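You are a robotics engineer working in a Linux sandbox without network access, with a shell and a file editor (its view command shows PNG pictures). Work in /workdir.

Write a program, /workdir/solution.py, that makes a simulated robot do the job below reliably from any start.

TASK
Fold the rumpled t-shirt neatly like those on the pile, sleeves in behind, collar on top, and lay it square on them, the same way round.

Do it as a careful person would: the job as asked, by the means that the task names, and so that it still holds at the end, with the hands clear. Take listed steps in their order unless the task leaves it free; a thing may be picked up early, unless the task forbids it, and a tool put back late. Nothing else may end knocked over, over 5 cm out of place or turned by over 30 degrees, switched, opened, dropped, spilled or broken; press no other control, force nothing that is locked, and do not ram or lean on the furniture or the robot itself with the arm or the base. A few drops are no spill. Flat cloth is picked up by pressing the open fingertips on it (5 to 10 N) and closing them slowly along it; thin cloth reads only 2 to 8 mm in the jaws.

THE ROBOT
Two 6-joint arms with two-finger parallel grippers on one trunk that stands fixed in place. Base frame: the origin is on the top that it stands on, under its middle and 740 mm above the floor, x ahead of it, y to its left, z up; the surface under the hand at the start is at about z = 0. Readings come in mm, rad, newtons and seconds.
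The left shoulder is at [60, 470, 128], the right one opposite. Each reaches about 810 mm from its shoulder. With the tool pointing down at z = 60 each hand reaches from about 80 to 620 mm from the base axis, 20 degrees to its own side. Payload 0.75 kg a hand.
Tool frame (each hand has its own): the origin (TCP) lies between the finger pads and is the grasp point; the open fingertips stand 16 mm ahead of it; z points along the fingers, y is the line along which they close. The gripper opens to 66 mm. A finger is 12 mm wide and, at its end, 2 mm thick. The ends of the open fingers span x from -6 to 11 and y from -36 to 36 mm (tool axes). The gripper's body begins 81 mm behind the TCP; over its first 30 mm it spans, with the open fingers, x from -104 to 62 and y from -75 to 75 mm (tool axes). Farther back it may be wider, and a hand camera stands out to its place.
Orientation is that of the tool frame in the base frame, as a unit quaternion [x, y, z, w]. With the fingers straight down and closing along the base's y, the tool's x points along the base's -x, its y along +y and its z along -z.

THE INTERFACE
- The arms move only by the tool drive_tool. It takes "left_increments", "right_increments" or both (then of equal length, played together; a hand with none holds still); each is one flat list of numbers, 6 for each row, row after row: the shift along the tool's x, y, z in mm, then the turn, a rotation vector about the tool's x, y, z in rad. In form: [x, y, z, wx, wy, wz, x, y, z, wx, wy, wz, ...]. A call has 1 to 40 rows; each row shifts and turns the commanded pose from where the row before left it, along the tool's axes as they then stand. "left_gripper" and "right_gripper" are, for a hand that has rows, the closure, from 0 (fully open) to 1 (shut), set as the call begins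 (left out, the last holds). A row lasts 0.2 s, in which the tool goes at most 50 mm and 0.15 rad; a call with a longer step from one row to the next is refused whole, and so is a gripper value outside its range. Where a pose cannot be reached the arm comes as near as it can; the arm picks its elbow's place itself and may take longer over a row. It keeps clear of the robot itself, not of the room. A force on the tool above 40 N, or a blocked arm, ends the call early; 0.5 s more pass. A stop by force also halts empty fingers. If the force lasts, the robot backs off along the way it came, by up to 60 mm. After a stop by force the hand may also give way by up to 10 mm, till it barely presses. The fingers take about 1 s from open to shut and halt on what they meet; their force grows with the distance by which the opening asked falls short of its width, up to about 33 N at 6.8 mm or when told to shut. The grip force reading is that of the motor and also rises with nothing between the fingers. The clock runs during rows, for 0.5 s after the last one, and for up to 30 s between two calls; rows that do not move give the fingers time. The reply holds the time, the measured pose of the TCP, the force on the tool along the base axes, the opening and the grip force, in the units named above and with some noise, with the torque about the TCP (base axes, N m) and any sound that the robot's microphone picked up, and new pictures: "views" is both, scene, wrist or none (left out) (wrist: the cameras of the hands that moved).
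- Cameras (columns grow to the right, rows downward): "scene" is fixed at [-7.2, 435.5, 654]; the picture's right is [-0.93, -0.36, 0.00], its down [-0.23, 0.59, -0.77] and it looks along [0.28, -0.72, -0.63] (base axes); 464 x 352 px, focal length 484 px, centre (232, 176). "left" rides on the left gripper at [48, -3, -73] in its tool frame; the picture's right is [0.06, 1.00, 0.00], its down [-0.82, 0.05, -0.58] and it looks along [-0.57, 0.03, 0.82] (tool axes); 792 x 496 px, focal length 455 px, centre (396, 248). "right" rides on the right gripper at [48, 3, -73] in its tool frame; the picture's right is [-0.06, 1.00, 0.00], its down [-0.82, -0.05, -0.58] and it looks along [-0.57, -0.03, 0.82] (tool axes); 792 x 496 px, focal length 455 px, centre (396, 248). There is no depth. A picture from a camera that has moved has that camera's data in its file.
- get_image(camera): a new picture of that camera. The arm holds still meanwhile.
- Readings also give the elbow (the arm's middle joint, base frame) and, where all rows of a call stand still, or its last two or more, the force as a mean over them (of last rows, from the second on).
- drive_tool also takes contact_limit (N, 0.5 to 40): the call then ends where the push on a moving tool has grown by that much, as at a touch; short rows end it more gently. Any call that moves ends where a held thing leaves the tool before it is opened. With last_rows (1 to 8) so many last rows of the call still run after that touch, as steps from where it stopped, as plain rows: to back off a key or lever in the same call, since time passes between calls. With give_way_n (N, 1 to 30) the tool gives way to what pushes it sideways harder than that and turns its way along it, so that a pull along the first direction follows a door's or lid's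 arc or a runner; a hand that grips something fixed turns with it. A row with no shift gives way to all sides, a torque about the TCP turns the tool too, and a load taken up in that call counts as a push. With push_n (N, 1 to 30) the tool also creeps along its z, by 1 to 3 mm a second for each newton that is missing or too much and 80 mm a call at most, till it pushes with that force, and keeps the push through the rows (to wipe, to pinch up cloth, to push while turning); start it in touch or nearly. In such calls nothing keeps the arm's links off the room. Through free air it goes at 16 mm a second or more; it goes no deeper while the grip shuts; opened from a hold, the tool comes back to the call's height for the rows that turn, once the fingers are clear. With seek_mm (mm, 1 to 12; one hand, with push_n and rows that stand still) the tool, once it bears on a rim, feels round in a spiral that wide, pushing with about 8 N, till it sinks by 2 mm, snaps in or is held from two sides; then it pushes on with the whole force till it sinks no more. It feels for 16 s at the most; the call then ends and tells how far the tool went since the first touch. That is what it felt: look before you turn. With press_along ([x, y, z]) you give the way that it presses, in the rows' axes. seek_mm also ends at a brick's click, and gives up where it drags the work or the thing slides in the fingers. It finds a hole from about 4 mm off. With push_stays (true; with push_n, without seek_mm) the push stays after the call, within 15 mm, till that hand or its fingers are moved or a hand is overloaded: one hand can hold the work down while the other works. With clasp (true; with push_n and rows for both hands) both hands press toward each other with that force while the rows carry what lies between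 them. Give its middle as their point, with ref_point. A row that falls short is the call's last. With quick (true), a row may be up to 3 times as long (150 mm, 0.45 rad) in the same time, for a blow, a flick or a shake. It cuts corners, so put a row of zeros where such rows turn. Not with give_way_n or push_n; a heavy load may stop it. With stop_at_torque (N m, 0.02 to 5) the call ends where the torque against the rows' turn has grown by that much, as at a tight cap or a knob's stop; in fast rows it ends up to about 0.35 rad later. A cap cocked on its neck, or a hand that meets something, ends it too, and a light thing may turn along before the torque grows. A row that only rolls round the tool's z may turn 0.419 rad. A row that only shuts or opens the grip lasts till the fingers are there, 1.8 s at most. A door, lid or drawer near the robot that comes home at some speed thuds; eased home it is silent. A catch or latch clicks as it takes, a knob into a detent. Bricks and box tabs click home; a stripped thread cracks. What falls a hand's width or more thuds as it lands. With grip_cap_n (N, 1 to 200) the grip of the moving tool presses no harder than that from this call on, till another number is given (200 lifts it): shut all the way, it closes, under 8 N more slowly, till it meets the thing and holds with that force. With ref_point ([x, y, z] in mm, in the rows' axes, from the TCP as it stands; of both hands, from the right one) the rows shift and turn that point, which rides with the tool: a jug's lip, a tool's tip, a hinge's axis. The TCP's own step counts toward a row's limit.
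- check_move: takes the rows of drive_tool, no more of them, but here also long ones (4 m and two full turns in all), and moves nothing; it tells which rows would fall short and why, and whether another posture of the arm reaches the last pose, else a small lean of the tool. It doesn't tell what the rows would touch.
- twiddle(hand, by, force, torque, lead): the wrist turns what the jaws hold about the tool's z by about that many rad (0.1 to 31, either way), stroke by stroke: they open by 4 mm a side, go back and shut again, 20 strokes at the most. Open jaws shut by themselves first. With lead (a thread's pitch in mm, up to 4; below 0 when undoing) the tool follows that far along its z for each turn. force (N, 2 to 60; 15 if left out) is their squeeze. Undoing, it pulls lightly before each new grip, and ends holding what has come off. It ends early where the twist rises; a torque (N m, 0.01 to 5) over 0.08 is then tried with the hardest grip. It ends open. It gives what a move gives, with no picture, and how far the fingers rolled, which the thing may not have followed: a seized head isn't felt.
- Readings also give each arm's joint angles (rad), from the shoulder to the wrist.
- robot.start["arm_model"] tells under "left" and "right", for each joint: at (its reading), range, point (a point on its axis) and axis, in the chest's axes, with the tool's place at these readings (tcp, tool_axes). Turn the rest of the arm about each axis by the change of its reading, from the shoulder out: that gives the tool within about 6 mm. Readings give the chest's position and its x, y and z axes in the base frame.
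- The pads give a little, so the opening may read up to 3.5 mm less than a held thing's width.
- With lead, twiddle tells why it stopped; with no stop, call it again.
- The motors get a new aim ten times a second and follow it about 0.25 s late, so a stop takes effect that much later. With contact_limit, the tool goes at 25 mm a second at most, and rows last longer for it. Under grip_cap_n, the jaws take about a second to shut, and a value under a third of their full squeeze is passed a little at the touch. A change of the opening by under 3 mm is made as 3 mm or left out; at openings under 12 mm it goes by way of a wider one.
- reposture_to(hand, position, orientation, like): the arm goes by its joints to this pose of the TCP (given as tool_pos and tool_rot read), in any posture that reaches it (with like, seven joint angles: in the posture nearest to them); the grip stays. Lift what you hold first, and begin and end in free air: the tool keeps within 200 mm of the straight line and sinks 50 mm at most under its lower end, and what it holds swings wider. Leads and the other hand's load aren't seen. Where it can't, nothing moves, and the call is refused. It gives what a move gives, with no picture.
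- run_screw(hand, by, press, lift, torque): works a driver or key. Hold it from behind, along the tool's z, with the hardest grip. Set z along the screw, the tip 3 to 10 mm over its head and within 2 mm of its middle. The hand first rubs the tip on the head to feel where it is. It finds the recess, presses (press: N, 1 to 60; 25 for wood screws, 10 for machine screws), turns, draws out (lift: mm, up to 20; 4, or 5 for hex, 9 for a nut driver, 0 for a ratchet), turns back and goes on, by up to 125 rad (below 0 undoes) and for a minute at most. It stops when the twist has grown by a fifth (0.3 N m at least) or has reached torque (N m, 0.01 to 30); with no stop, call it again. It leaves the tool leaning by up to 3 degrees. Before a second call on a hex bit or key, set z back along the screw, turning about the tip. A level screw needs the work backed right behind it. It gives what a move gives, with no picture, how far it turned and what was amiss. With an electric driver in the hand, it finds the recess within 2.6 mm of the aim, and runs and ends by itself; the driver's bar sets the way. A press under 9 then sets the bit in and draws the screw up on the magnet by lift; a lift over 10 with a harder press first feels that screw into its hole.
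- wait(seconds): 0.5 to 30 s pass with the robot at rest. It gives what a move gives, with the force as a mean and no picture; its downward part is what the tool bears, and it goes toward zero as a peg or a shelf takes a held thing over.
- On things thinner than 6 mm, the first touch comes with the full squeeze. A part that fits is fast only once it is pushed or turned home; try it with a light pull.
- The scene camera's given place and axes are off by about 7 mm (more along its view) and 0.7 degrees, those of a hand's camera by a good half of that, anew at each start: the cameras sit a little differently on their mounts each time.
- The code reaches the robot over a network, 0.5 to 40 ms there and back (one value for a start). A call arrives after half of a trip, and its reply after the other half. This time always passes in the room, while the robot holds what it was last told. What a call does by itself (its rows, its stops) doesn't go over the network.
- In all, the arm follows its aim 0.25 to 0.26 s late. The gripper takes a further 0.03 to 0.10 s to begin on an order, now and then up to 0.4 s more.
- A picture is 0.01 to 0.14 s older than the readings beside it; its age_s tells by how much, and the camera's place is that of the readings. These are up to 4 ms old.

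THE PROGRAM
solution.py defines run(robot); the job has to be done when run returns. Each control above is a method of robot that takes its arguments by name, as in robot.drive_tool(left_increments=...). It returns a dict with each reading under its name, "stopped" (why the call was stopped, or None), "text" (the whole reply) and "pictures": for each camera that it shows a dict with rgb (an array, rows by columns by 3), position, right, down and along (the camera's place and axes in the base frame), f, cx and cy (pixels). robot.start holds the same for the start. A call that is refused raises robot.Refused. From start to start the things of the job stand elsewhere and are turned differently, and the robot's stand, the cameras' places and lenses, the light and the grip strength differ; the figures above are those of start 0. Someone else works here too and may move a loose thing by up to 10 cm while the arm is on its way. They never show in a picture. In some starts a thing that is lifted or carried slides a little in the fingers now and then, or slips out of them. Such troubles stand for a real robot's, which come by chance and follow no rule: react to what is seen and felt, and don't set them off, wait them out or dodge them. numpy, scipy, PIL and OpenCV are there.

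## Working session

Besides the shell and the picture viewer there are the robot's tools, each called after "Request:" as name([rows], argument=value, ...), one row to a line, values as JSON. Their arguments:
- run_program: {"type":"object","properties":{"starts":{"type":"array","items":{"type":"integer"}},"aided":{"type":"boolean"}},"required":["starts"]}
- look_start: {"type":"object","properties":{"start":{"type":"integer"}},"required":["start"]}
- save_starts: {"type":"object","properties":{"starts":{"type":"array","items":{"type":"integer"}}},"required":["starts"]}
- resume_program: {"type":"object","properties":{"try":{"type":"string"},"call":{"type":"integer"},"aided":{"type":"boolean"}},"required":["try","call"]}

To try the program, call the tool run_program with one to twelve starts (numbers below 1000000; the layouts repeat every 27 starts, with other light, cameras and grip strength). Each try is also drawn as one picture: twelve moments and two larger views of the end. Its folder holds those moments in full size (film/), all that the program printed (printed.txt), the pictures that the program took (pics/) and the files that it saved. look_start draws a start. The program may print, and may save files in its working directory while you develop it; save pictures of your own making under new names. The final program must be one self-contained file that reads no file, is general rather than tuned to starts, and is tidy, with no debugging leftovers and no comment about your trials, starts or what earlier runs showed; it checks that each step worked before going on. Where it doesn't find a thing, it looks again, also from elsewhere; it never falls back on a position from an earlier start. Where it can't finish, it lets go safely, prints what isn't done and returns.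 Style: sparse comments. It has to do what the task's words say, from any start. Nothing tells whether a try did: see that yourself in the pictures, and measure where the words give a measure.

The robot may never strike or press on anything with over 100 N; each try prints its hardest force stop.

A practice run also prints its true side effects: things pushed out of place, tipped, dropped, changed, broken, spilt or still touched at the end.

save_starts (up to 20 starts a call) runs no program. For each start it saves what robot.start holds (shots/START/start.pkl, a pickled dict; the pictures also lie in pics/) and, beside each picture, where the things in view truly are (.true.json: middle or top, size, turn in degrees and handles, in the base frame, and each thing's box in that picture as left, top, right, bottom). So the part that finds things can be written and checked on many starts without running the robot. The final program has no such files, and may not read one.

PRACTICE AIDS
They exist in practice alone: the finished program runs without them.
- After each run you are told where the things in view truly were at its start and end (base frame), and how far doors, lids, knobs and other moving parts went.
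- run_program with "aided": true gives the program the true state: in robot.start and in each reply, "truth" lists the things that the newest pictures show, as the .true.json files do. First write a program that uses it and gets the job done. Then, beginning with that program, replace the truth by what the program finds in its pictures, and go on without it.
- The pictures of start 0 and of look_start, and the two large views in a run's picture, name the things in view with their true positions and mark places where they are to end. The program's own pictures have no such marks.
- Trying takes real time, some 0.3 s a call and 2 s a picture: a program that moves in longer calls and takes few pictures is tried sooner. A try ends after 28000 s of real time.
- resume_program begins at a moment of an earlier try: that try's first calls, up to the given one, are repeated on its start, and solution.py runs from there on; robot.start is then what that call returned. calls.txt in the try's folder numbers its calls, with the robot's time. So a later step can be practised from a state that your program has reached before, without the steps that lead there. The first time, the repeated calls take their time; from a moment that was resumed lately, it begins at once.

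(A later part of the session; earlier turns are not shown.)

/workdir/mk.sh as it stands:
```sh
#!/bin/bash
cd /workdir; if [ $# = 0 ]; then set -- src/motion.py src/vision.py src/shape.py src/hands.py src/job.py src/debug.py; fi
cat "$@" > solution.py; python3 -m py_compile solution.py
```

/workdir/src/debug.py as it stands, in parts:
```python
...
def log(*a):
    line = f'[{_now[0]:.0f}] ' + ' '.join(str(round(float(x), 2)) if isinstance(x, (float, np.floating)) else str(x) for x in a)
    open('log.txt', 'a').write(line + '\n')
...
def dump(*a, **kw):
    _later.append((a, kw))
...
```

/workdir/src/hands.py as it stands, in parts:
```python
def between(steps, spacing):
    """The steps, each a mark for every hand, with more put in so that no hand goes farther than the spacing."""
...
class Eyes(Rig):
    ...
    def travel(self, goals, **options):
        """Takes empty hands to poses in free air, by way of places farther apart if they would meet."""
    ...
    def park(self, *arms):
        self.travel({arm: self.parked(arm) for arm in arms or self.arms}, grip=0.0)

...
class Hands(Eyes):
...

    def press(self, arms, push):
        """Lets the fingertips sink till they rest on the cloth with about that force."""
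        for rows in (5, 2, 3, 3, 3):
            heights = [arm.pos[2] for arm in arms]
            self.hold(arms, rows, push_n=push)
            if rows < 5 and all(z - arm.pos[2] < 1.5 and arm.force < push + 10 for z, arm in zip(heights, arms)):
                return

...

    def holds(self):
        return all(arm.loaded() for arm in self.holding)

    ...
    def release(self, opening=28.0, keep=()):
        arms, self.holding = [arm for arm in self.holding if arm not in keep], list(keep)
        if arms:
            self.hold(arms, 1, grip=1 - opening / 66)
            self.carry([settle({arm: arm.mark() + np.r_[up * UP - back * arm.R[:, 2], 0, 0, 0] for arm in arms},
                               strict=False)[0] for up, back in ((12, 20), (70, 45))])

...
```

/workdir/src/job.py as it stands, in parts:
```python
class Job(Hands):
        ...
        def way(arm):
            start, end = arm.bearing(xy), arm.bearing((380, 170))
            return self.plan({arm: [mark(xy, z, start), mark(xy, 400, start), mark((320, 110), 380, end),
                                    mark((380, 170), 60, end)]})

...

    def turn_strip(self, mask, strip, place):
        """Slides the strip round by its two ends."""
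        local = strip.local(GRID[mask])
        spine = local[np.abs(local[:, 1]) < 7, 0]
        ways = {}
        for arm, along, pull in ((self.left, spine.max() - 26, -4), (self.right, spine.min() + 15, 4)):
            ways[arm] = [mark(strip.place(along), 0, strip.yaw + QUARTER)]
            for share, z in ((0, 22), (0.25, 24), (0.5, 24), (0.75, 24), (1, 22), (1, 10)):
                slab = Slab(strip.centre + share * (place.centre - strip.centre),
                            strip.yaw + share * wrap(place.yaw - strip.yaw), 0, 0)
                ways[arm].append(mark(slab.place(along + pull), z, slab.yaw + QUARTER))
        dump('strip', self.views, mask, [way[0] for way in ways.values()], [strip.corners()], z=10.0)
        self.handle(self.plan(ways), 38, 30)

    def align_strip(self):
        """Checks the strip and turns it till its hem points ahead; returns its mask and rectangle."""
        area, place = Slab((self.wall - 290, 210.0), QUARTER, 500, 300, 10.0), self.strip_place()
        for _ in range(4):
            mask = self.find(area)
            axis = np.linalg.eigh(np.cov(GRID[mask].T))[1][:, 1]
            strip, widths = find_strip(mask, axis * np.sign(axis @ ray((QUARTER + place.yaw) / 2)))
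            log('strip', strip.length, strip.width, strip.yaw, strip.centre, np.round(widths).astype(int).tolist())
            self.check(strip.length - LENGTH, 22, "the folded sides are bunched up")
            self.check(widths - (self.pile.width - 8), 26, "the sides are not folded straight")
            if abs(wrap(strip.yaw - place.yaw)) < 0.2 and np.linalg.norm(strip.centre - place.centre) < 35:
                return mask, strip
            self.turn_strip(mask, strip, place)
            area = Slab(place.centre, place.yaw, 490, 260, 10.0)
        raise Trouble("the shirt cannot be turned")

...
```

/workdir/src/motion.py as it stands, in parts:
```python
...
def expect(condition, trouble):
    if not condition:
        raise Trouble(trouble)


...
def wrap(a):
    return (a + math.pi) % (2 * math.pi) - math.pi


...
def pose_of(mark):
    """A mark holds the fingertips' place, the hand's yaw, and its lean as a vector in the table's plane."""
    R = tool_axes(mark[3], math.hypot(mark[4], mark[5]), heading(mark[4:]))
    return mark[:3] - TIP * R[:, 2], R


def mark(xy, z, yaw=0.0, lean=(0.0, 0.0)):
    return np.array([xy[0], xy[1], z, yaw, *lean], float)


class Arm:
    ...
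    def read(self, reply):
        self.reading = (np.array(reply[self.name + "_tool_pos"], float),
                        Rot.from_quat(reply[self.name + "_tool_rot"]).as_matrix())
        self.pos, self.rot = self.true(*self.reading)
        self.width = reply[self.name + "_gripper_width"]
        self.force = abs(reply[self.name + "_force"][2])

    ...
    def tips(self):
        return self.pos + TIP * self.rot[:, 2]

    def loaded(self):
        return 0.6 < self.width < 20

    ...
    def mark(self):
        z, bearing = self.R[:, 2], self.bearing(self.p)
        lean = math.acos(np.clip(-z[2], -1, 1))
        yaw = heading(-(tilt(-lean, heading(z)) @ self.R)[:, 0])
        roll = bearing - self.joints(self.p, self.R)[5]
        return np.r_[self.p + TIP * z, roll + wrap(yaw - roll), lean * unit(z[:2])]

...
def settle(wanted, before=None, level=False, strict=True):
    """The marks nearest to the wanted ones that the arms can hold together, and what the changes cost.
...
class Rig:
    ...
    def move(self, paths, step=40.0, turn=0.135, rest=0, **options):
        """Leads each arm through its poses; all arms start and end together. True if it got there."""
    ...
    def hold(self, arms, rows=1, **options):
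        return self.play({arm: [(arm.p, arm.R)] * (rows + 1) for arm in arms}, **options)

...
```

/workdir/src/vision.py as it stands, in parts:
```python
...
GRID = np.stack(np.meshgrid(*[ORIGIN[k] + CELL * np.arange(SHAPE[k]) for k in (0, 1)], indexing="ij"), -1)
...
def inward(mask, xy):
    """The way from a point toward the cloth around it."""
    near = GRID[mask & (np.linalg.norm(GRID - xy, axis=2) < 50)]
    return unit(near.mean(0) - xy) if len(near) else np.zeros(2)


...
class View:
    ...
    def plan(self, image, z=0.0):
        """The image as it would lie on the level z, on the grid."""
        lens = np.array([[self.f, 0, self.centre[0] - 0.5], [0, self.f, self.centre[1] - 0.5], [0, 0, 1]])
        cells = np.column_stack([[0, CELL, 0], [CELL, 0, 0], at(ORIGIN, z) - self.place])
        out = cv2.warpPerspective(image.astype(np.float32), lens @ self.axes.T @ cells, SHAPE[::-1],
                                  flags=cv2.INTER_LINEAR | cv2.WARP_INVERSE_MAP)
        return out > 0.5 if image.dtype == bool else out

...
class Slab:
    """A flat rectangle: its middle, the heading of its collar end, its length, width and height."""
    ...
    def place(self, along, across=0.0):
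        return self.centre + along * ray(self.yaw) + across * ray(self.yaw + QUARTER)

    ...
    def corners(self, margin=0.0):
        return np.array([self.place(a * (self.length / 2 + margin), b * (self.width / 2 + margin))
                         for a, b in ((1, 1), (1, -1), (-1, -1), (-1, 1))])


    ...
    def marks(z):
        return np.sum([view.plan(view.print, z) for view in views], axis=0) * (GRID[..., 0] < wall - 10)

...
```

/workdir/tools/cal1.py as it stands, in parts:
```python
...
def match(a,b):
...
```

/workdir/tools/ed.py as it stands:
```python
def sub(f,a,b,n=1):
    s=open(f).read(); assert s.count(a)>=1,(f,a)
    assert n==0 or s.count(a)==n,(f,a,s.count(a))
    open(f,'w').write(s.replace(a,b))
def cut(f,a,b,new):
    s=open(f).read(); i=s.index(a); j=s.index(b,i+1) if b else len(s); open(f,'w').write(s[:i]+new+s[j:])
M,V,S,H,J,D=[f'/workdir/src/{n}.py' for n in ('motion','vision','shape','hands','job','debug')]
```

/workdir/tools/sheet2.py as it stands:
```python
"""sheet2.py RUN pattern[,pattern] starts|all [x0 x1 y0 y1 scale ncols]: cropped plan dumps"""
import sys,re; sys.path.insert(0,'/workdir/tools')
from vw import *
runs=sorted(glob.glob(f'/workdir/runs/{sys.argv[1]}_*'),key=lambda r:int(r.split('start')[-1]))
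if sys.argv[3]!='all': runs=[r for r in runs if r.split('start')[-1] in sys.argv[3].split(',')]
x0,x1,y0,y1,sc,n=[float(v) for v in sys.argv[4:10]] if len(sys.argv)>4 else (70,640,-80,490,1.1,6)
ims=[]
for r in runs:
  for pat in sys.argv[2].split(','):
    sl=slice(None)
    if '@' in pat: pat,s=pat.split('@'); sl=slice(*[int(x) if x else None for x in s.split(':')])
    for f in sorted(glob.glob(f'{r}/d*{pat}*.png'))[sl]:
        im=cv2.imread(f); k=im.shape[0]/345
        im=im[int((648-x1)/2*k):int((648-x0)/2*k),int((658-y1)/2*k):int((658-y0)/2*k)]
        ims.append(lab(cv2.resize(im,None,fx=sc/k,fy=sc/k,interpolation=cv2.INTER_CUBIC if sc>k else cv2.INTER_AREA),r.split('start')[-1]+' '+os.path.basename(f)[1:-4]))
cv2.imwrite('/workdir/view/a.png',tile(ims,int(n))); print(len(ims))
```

View /workdir/view/a.png

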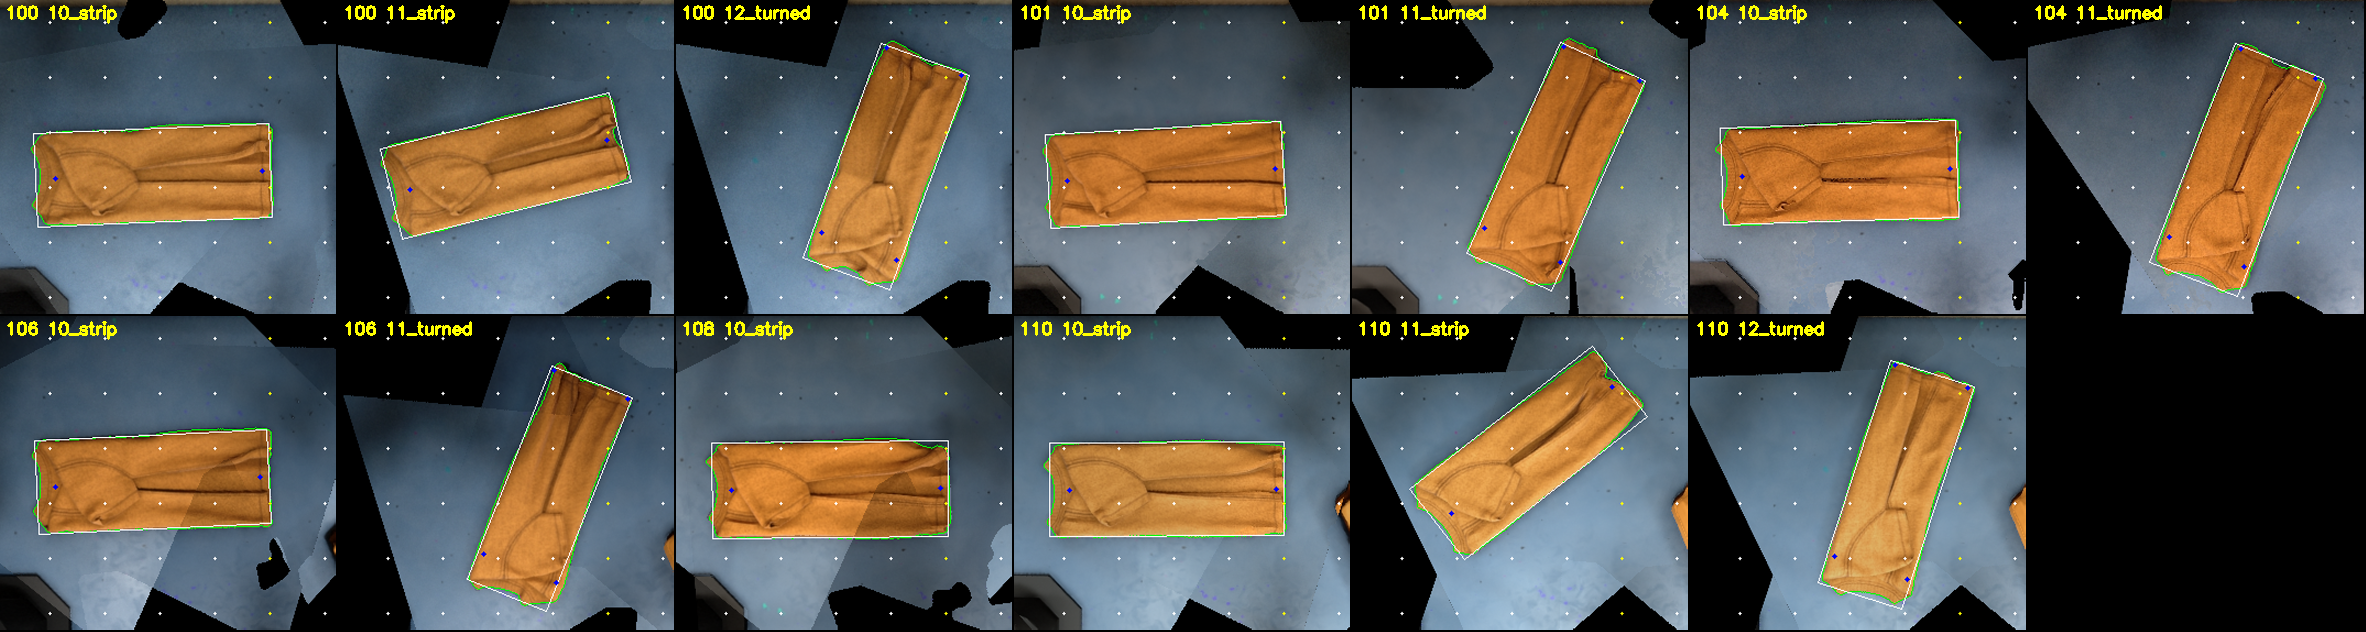

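```bash
cd /workdir && grep -v truth runs/034_start106/log.txt | grep -B4 -m1 "\] strip" | cut -c1-100; sed -n '1,400p' runs/034_start106/calls.txt | awk '$1>=66 && $1<=80' | tr '\n' ';'; python3 - <<'E'
exec(open('/workdir/tools/ed.py').read())
cut(H,'    def press(self','    def holds(self)','''    def hover(self, marks, opening):
        """Brings the free hands over their marks, and returns them."""
        above = settle({arm: m + (0, 0, 70, 0, 0, 0) for arm, m in marks.items()})[0]
        arms = [arm for arm in marks if arm not in self.holding]
        goals = {arm: pose_of(above[arm]) for arm in arms}
        if not self.travel(goals, grip=1 - opening / 66):
            self.park(*arms)
            expect(self.travel(goals, grip=1 - opening / 66), "the hands cannot get over the shirt")
        self.holding += arms
        return arms

    def press(self, marks, push):
        """Lets the fingertips sink till they rest on the cloth with about that force."""
        poses = {arm: pose_of(m) for arm, m in marks.items()}
        self.move({arm: [(p - 9 * R[:, 2], R)] for arm, (p, R) in poses.items()}, step=35)
        for rows in (5, 2, 3, 3, 3):
            heights = [arm.pos[2] for arm in marks]
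            self.hold(marks, rows, push_n=push)
            if rows < 5 and all(z - arm.pos[2] < 1.5 and arm.force < push + 10 for z, arm in zip(heights, marks)):
                break
        log('touch', *[np.round(arm.tips() - m[:3]) for arm, m in marks.items()])

    def pinch(self, marks, opening=36.0, force=6.0):
        """Presses the open fingertips on the cloth and closes them along it. True if every hand holds some."""
        arms = self.hover(marks, opening)
        for inset, push in ((0, force), (7, 10), (15, 10)):
            if inset:
                log('missed', [arm.name for arm in arms])
                self.move({arm: [(arm.p - 35 * arm.R[:, 2], arm.R)] for arm in arms}, step=35)
                self.hold(arms, 1, grip=1 - opening / 66)
            self.press({arm: marks[arm] + mark(inset * inward(self.mask, marks[arm][:2]), 0) for arm in arms}, push)
            self.hold(arms, 2, grip=1.0, push_n=push)
            log('shut', *[(np.round(arm.tips() - marks[arm][:3]), arm.width) for arm in arms])
            arms = [arm for arm in arms if not arm.loaded()]
            if not arms:
                break
        return self.holds()

    def slide(self, steps, opening=56.0, push=4.0):
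        """Presses the open fingertips on the cloth and moves it over the table."""
        self.hover(steps[0], opening)
        self.press(steps[0], push)
        fine = between(steps, 35)[1:]
        self.move({arm: [pose_of(step[arm] + mark((0, 0), arm.mark()[2] - steps[0][arm][2])) for step in fine]
                   for arm in steps[0]}, step=20, turn=0.1, push_n=push)
        log('slid', *[np.round(arm.tips() - m[:3]) for arm, m in steps[-1].items()])
        self.release(opening)

''')
cut(J,'    def turn_strip(self','    def align_strip','''    def turn_strip(self, mask, strip, place):
        """Slides the strip round by its two ends."""
        local = strip.local(GRID[mask])
        spine = local[np.abs(local[:, 1]) < 7, 0]
        ways = {self.left: [], self.right: []}
        for share in np.linspace(0, 1, 7):
            slab = Slab(strip.centre + share * (place.centre - strip.centre),
                        strip.yaw + share * wrap(place.yaw - strip.yaw), 0, 0)
            ways[self.left].append(mark(slab.place(spine.max() - 18 + 4 * share), 0, slab.yaw))
            ways[self.right].append(mark(slab.place(spine.min() + 20 - 4 * share), 4, slab.yaw))
        dump('strip', self.views, mask, [way[0] for way in ways.values()], [strip.corners()], z=10.0)
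        self.slide(self.plan(ways))

''')
E
cat > st/turn.py <<'E'

def stage(job, k):
    mask, strip = job.align_strip()
    dump('turned', job.views, mask, [], [strip.corners()], z=10.0)
E
```

```text
[158]   #69 n1 L[286, 310, 55] w27.7 Fz2.9 R[390, 11, 18] w27.4 Fz2.8  
[159]   #70 n3 L[256, 317, 148] w27.7 Fz-6.5 R[355, 12, 102] w28.1 Fz-4.2  
[165]   #73 n19 L[385, 262, 491] w65.5 Fz-18.2 R[241, 12, 484] w65.9 Fz11.2  
[165] unseen 0
[165] strip 422.41 170.64 1.62 [339.01998067 213.1207341 ] [178, 175, 178, 177, 177, 177, 173, 168, 
66 151.6 s drive_tool;67 153.2 s drive_tool;68 157.2 s drive_tool;69 158.3 s drive_tool;70 159.4 s drive_tool;71 160.3 s reposture_to;72 161.1 s reposture_to;73 165.4 s drive_tool;74 170.8 s drive_tool;75 171.7 s drive_tool;76 173.2 s drive_tool;77 174.1 s drive_tool;78 176.0 s drive_tool;79 176.7 s drive_tool;80 177.8 s drive_tool;
```

```bash
cd /workdir && python3 tools/mkres.py st/turn.py 034_start106:70
```

```text
(no output)
```

Request:
resume_program(try="034_start106", call=70, aided=true)

```text
start 106: the program ran to its end; ended at 185 s after 15 calls; force stops 0; side effects: none; picture: runs/035_start106/film.png
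truly, at the start (base frame, mm): orange t-shirt middle [170.0, 86.0, 26.0], its own corners (two of the hem, then the upper outer ends) [[187.0, 78.0, 1.0], [155.0, 137.0, 1.0], [135.0, 174.0, 5.0], [233.0, 9.0, 1.0]], the middle of its top edge [174.0, 201.0, 1.0], 24% lying open; folded orange t-shirt middle [175.0, -212.0, 31.0], turned -70.0 degrees; folded orange t-shirt middle [188.0, -214.0, 10.0], turned -72.0 degrees
truly, at the end (base frame, mm): orange t-shirt middle [320.0, 113.0, 7.0], its own corners (two of the hem, then the upper outer ends) [[550.0, 80.0, 21.0], [517.0, 11.0, 14.0], [228.0, 209.0, 14.0], [207.0, 81.0, 26.0]], the middle of its top edge [136.0, 178.0, 2.0], 50% lying open
```

```bash
cd /workdir; grep -v truth runs/035*/log.txt | cut -c1-170; python3 tools/sheet2.py 035 'strip,turned' all 70 640 -120 490 2 4
```

```text
[159] resumed 034_start106 70 0
[165]   #73 n19 L[385, 261, 491] w65.5 Fz-16.2 R[242, 12, 484] w65.9 Fz10.9  
[165] unseen 0
[165] strip 422.49 172.04 1.62 [339.65101266 213.78913191] [178, 177, 177, 177, 177, 177, 174, 168, 168, 168, 168, 170, 168, 166]
[165] check the folded sides are bunched up -2.51 22 
[165] check the sides are not folded straight [ 6.36  5.06  5.06  5.16  5.06  5.06  2.66 -3.03 -3.03 -3.03 -3.03 -1.63
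 -3.03 -5.03] 26 
[170]   #74 n16 L[326, 406, 79] w55.4 Fz-0.1 R[342, 26, 88] w56.2 Fz-0.7  
[170]   #75 n2 L[325, 406, 26] w55.4 Fz2.9 R[343, 26, 30] w56.2 Fz3.2  
[172]   #76 n5 L[325, 406, 19] w55.8 Fz12.6 R[344, 27, 22] w56.2 Fz12.9  
[173]   #77 n2 L[325, 406, 19] w55.8 Fz10.2 R[343, 27, 22] w56.2 Fz7.9  
[173] touch [-1. -0.  4.] [-3. -1. -2.]
[177]   #78 n16 L[158, 166, 17] w55.1 Fz9.3 R[511, 37, 34] w55.4 Fz6.1  
[177] slid [-0.  4.  2.] [-8. -2. 12.]
[177]   #79 n1 L[158, 165, 17] w55.1 Fz10.4 R[511, 37, 34] w55.4 Fz5.5  
[178]   #80 n3 L[158, 164, 116] w55.4 Fz-5.6 R[496, 19, 105] w56.2 Fz-4.6  
[185]   #83 n21 L[286, 198, 481] w65.5 Fz0.4 R[201, -15, 487] w65.9 Fz-1.2  
[185] unseen 0
[185] strip 424.95 170.86 2.82 [333.7022536  105.06006645] [188, 186, 184, 180, 178, 175, 173, 168, 168, 167, 168, 168, 169, 167]
[185] check the folded sides are bunched up -0.05 22 
[185] check the sides are not folded straight [16.42 14.52 11.99  8.2   6.3   3.78  1.23 -3.82 -3.82 -4.44 -3.82 -3.19
 -2.55 -4.45] 26 
2
```

View /workdir/view/a.png

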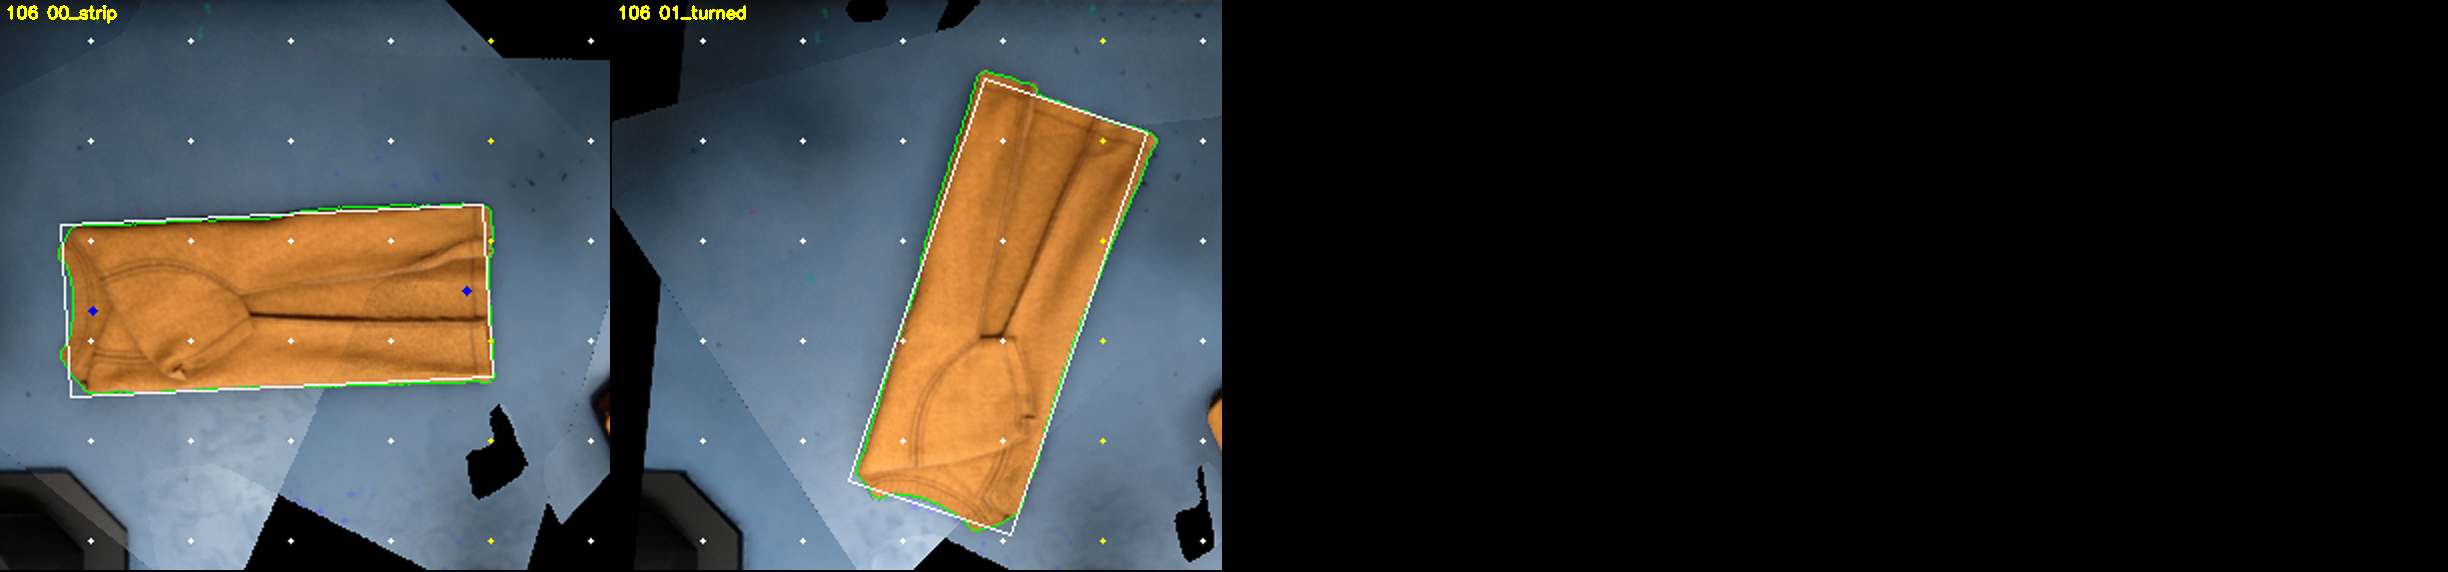

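```bash
cd /workdir && grep -h "\] shirt" runs/034_start102/log.txt | cut -c1-90 | tr '\n' ';'; python3 tools/sheet2.py 034 '_' 102 70 640 -120 560 0.8 9
```

```text
[16] shirt 0.27 72.5 421.04 308.38 0.24 5.0 False False True;[61] shirt 0.6 7.52 379.05 157.17 -2.08 71.09 False False True;[101] shirt 0.62 5.1 437.73 117.83 1.59 46.62 True False True;[144] shirt 0.69 17.43 355.16 270.29 -1.64 108.99 False True False;[168] shirt 0.8 4.34 333.46 296.7 1.51 58.42 True True False;[218] shirt 0.66 42.86 423.75 307.93 -2.44 1.71 True False True;[260] shirt 0.65 41.07 421.04 301.0 -2.36 5.59 True False True;[290] shirt 0.92 3.46 382.1 290.45 1.64 29.8 False True True;[317] shirt 0.99 2.59 416.8 303.61 1.61 19.31 True False True;[346] shirt 0.97 1.61 423.89 311.37 1.63 13.47 True True False;29
```

View /workdir/view/a.png

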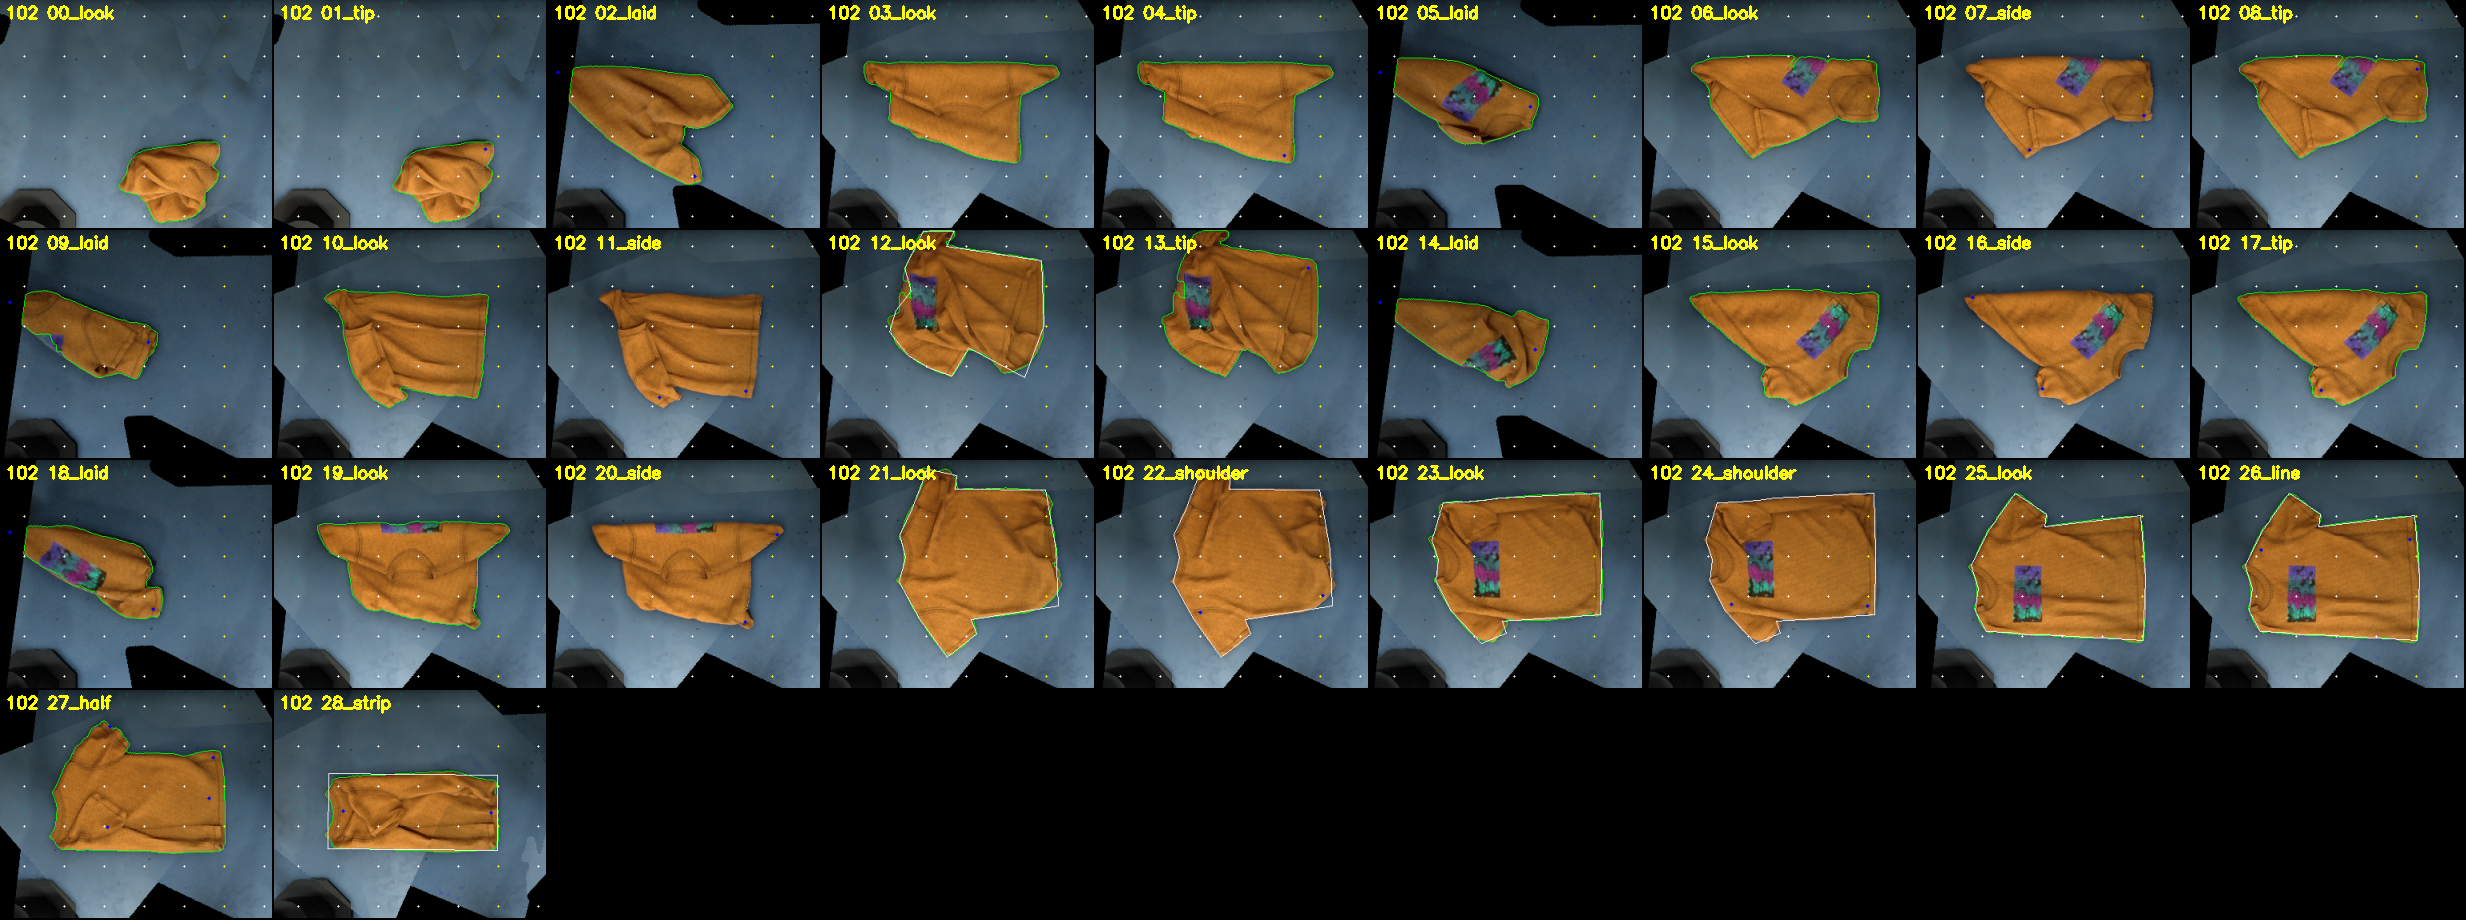

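```bash
cd /workdir && grep -h -E "\] (shirt|strip)" runs/034_start10[89]/log.txt | cut -c1-60 | tr '\n' ';'; python3 tools/sheet2.py 034 'look,laid,line,half,strip' 108,109 70 640 -120 560 0.8 9; ls runs/034_start108/d* runs/034_start109/d* | sed 's/.*\///' | tr '\n' ' '
```

```text
[16] shirt 0.28 65.9 411.27 287.68 0.04 21.11 False False Tr;[64] shirt 0.65 39.68 420.72 300.2 -2.33 8.58 False False Tr;[90] shirt 0.94 2.95 377.36 295.9 1.7 35.46 True True True;[114] shirt 1.06 1.41 430.9 316.78 1.61 17.41 True True Fals;[169] strip 429.8 174.04 1.58 [325.53143226 210.74160774] [1;[214] strip 416.93 144.44 2.77 [327.54137463 101.86074234] [;[217] shirt 0.48 68.51 428.36 313.2 2.91 7.3 False True Fals;[263] shirt 0.72 35.89 425.0 309.74 -1.36 0.26 True True Fal;[309] shirt 0.66 4.86 337.78 181.09 -2.28 65.91 True False T;[354] shirt 0.51 19.12 426.54 178.92 -2.05 54.37 True True F;[400] shirt 0.46 42.81 418.78 262.62 -2.42 73.7 True False T;[16] shirt 0.28 65.22 381.4 189.08 0.37 155.46 False False T;[64] shirt 0.58 49.55 424.08 308.98 -2.21 1.32 False False T;[99] shirt 0.78 4.46 351.78 244.29 1.52 77.71 False True Tru;[142] shirt 0.61 43.53 420.48 301.25 -2.46 6.11 False False ;[174] shirt 0.84 3.93 360.9 266.53 1.5 46.33 False True True;[202] shirt 1.01 1.7 417.8 311.8 1.57 9.94 True True False;[232] shirt 0.84 4.42 380.95 283.06 -1.69 38.86 False False ;[264] shirt 0.85 9.38 356.38 282.99 -1.21 33.09 False False ;[294] shirt 0.69 5.78 398.01 119.98 -2.36 132.49 False False;[326] shirt 0.74 5.19 360.35 188.37 -0.88 57.7 False True Fa;[375] shirt 0.72 9.53 413.92 161.96 -2.13 69.43 True False T;[404] shirt 0.86 2.13 374.16 256.3 1.52 76.74 True True True;34
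d00_look.png d01_tip.png d02_laid.png d03_look.png d04_side.png d05_look.png d06_shoulder.png d07_look.png d08_line.png d09_half.png d10_strip.png d11_look.png d12_tip.png d13_laid.png d14_look.png d15_side.png d16_tip.png d17_laid.png d18_look.png d19_tip.png d20_laid.png d21_look.png d22_tip.png d23_laid.png d24_look.png d25_side.png d00_look.png d01_tip.png d02_laid.png d03_look.png d04_side.png d05_look.png d06_tip.png d07_laid.png d08_look.png d09_side.png d10_look.png d11_shoulder.png d12_look.png d13_line.png d14_half.png d15_look.png d16_shoulder.png d17_shoulder.png d18_side.png d19_look.png d20_shoulder.png d21_shoulder.png d22_side.png d23_look.png d24_side.png d25_look.png d26_tip.png d27_laid.png d28_look.png d29_side.png d30_look.png d31_shoulder.png 
```

View /workdir/view/a.png

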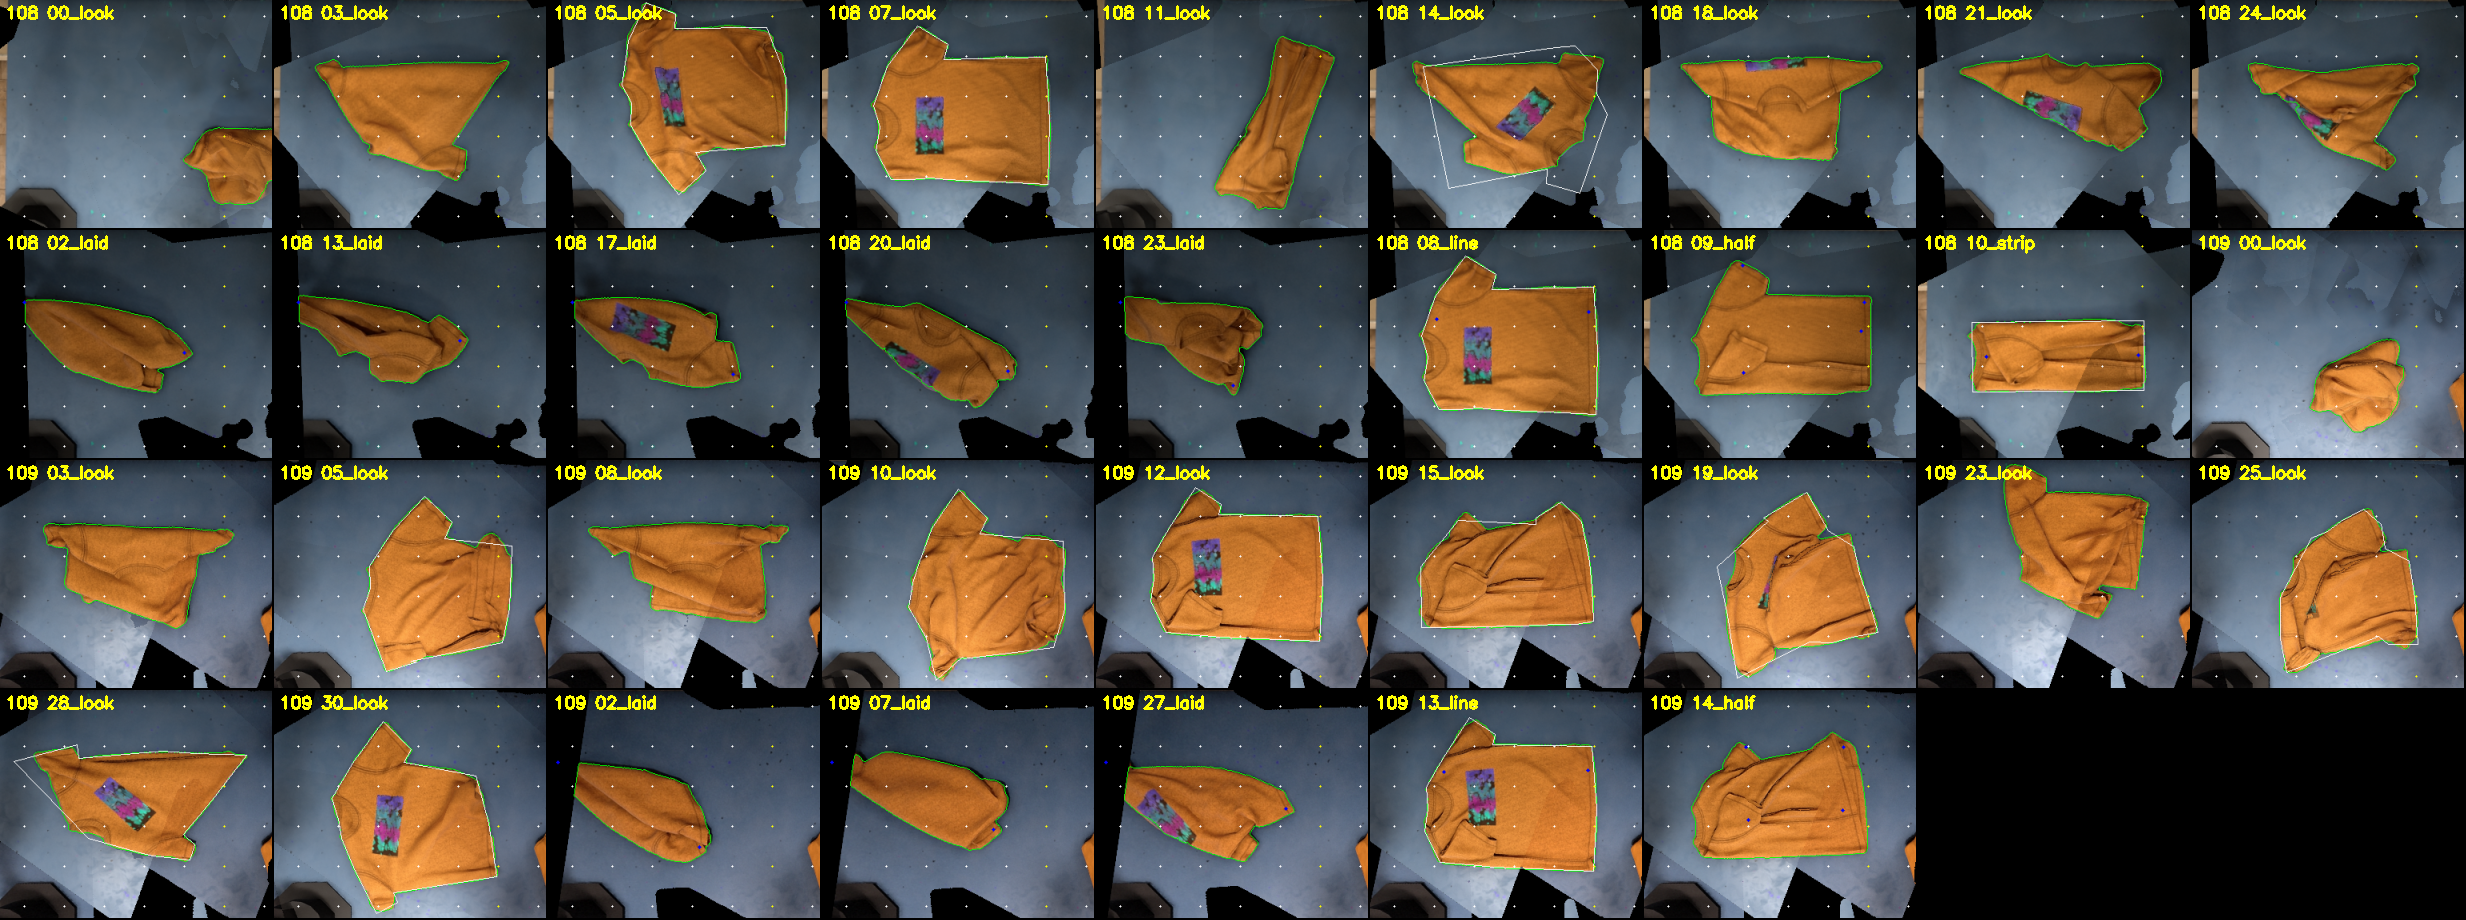

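```bash
cd /workdir && cat > tools/flat.py <<'E'
import glob,re,sys
for f in sorted(sum([glob.glob(f'/workdir/runs/{r}_start*/log.txt') for r in sys.argv[1:]],[])):
    L=open(f).read().split('\n')
    for i,l in enumerate(L):
        if re.search(r'\] shirt',l): last=l
        if re.search(r'\] line',l):
            seq=[];flap=[];strip='';packet=''
            for m in L[i+1:]:
                if re.search(r'\] (line|shirt)',m): break
                if '] flap' in m: flap.append(round(float(m.split()[-1])))
                r=re.search(r'L\[.*?\] w([\d.]+) .*R\[.*?\] w([\d.]+)',m)
                if r and float(r[2])<12 and not flap: seq.append(float(r[2]))
                r=re.match(r'\[\d+\] (strip|packet) (\S+) .*\[([\d, ]+)\]',m)
                if r:
                    w=eval(r[3]); t='%s %.0f %d-%d '%(r[1][0],float(r[2]),min(w),max(w))
                    strip+=t
            print(f.split('/')[-2][:3],f.split('/')[-2][9:],' '.join(last.split()[2:8]),last.split()[-1][0],l.split()[-1][:3],seq,flap,strip)
E
python3 tools/flat.py 028 034
```

```text
028 24 1.06 1.84 431.41 317.95 1.6 15.58 F 380 [3.1, 2.7] [149, 35] s 423 164-172 s 423 158-183 p 226 196-208 
028 25 1.02 1.38 426.32 302.22 1.63 15.16 F 376 [2.5, 2.7] [144, 53] s 430 168-176 s 419 169-183 p 221 184-204 
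028 26 1.06 2.4 432.79 320.15 1.62 15.42 F 382 [6.2, 6.6] [145, 61] s 425 165-179 s 422 163-177 p 203 103-181 
028 81 1.07 1.36 434.91 307.54 1.58 16.38 F 384 [5.5, 2.7] [144, 45] s 426 160-172 s 426 163-185 p 222 181-186 
028 82 1.01 2.79 417.41 295.67 1.66 17.88 T 364 [3.3, 2.9] [143, 35] s 425 182-190 s 421 179-189 p 233 123-237 
028 82 1.02 2.76 424.22 262.28 1.55 15.69 T 373 [3.3, 3.3] [150, 43] s 427 178-190 s 424 177-181 p 232 195-216 
028 83 1.02 1.83 431.39 294.48 1.61 8.62 F 376 [3.7, 3.4] [148, 48] s 427 164-172 s 419 165-172 p 220 181-195 
028 84 1.03 1.78 438.06 290.43 1.6 13.61 F 382 [3.3, 2.0] [136, 117] 
028 86 0.99 1.58 431.82 267.27 1.55 13.74 F 373 [6.0, 3.0] [151, 49] s 425 161-173 s 421 163-175 s 415 165-177 p 220 185-216 
028 88 1.03 1.34 429.65 301.55 1.59 8.35 F 374 [2.2, 2.2] [154, 110] 
028 88 0.94 3.25 415.26 300.71 1.45 20.31 F 344 [5.2, 2.2] [114, 105] 
028 88 0.96 2.65 429.57 283.03 1.55 18.12 F 366 [7.2, 3.4] [128, 57] s 419 172-187 s 419 175-196 p 195 183-211 
028 89 1.05 1.81 430.72 314.65 1.59 14.91 F 378 [3.2, 2.8] [140, 36] s 425 165-187 s 423 165-196 p 227 187-205 
028 91 1.01 2.63 420.83 293.8 1.64 15.18 F 372 [3.2, 2.9] [147, 38] s 425 161-183 s 423 161-187 p 219 179-187 
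028 96 0.99 2.05 429.75 298.56 1.62 14.46 F 376 [3.0, 2.9, 2.9] [] 
028 96 1.04 1.67 433.03 293.44 1.58 14.65 F 380 [3.9, 3.7] [147, 48] s 426 164-172 s 422 166-183 p 220 182-192 
034 100 1.03 1.39 431.7 300.04 1.61 12.87 F 378 [4.5, 4.6] [148, 57] s 428 166-174 s 428 162-171 s 415 163-171 p 220 180-202 
034 101 1.07 1.38 432.94 312.03 1.62 12.62 F 380 [6.2, 3.0] [149, 54] s 429 167-179 s 420 166-177 p 219 181-216 
034 102 0.97 1.61 423.89 311.37 1.63 13.47 F 372 [3.5, 3.4] [143, 68] s 422 176-200 s 418 173-213 
034 103 1.04 1.49 434.23 302.59 1.61 16.8 F 380 [3.0, 2.8] [141, 39] s 430 168-178 s 424 163-182 p 228 194-213 
034 104 1.08 1.84 435.09 308.05 1.57 16.41 F 378 [5.2, 3.5] [149, 61] s 428 172-182 s 426 167-180 p 220 187-211 
034 105 1.05 1.33 431.48 298.75 1.62 23.45 F 376 [5.2, 4.9] [149, 53] s 425 172-180 s 423 166-171 p 222 184-196 
034 106 1.04 1.34 431.18 308.77 1.62 18.06 F 380 [3.6, 3.6] [151, 57] s 422 166-178 s 418 148-170 p 218 188-207 
034 107 1.02 1.59 430.94 294.15 1.61 17.75 F 382 [6.5, 2.9] [145, 52] s 423 164-172 s 419 160-170 p 221 184-198 
034 108 1.06 1.41 430.9 316.78 1.61 17.41 F 380 [6.4, 3.1] [149, 52] s 430 160-180 s 417 130-176 
034 109 1.01 1.7 417.8 311.8 1.57 9.94 F 360 [3.8, 2.2] [106, 95] 
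034 110 1.06 1.77 431.95 312.83 1.56 16.62 F 382 [6.9, 3.1] [145, 52] s 426 162-174 s 421 142-168 s 425 156-166 p 221 180-200 
034 111 1.04 1.55 428.46 299.83 1.53 13.01 F 372 [3.2, 3.2] [149, 58] s 429 162-174 s 424 159-172 p 226 182-206 
```

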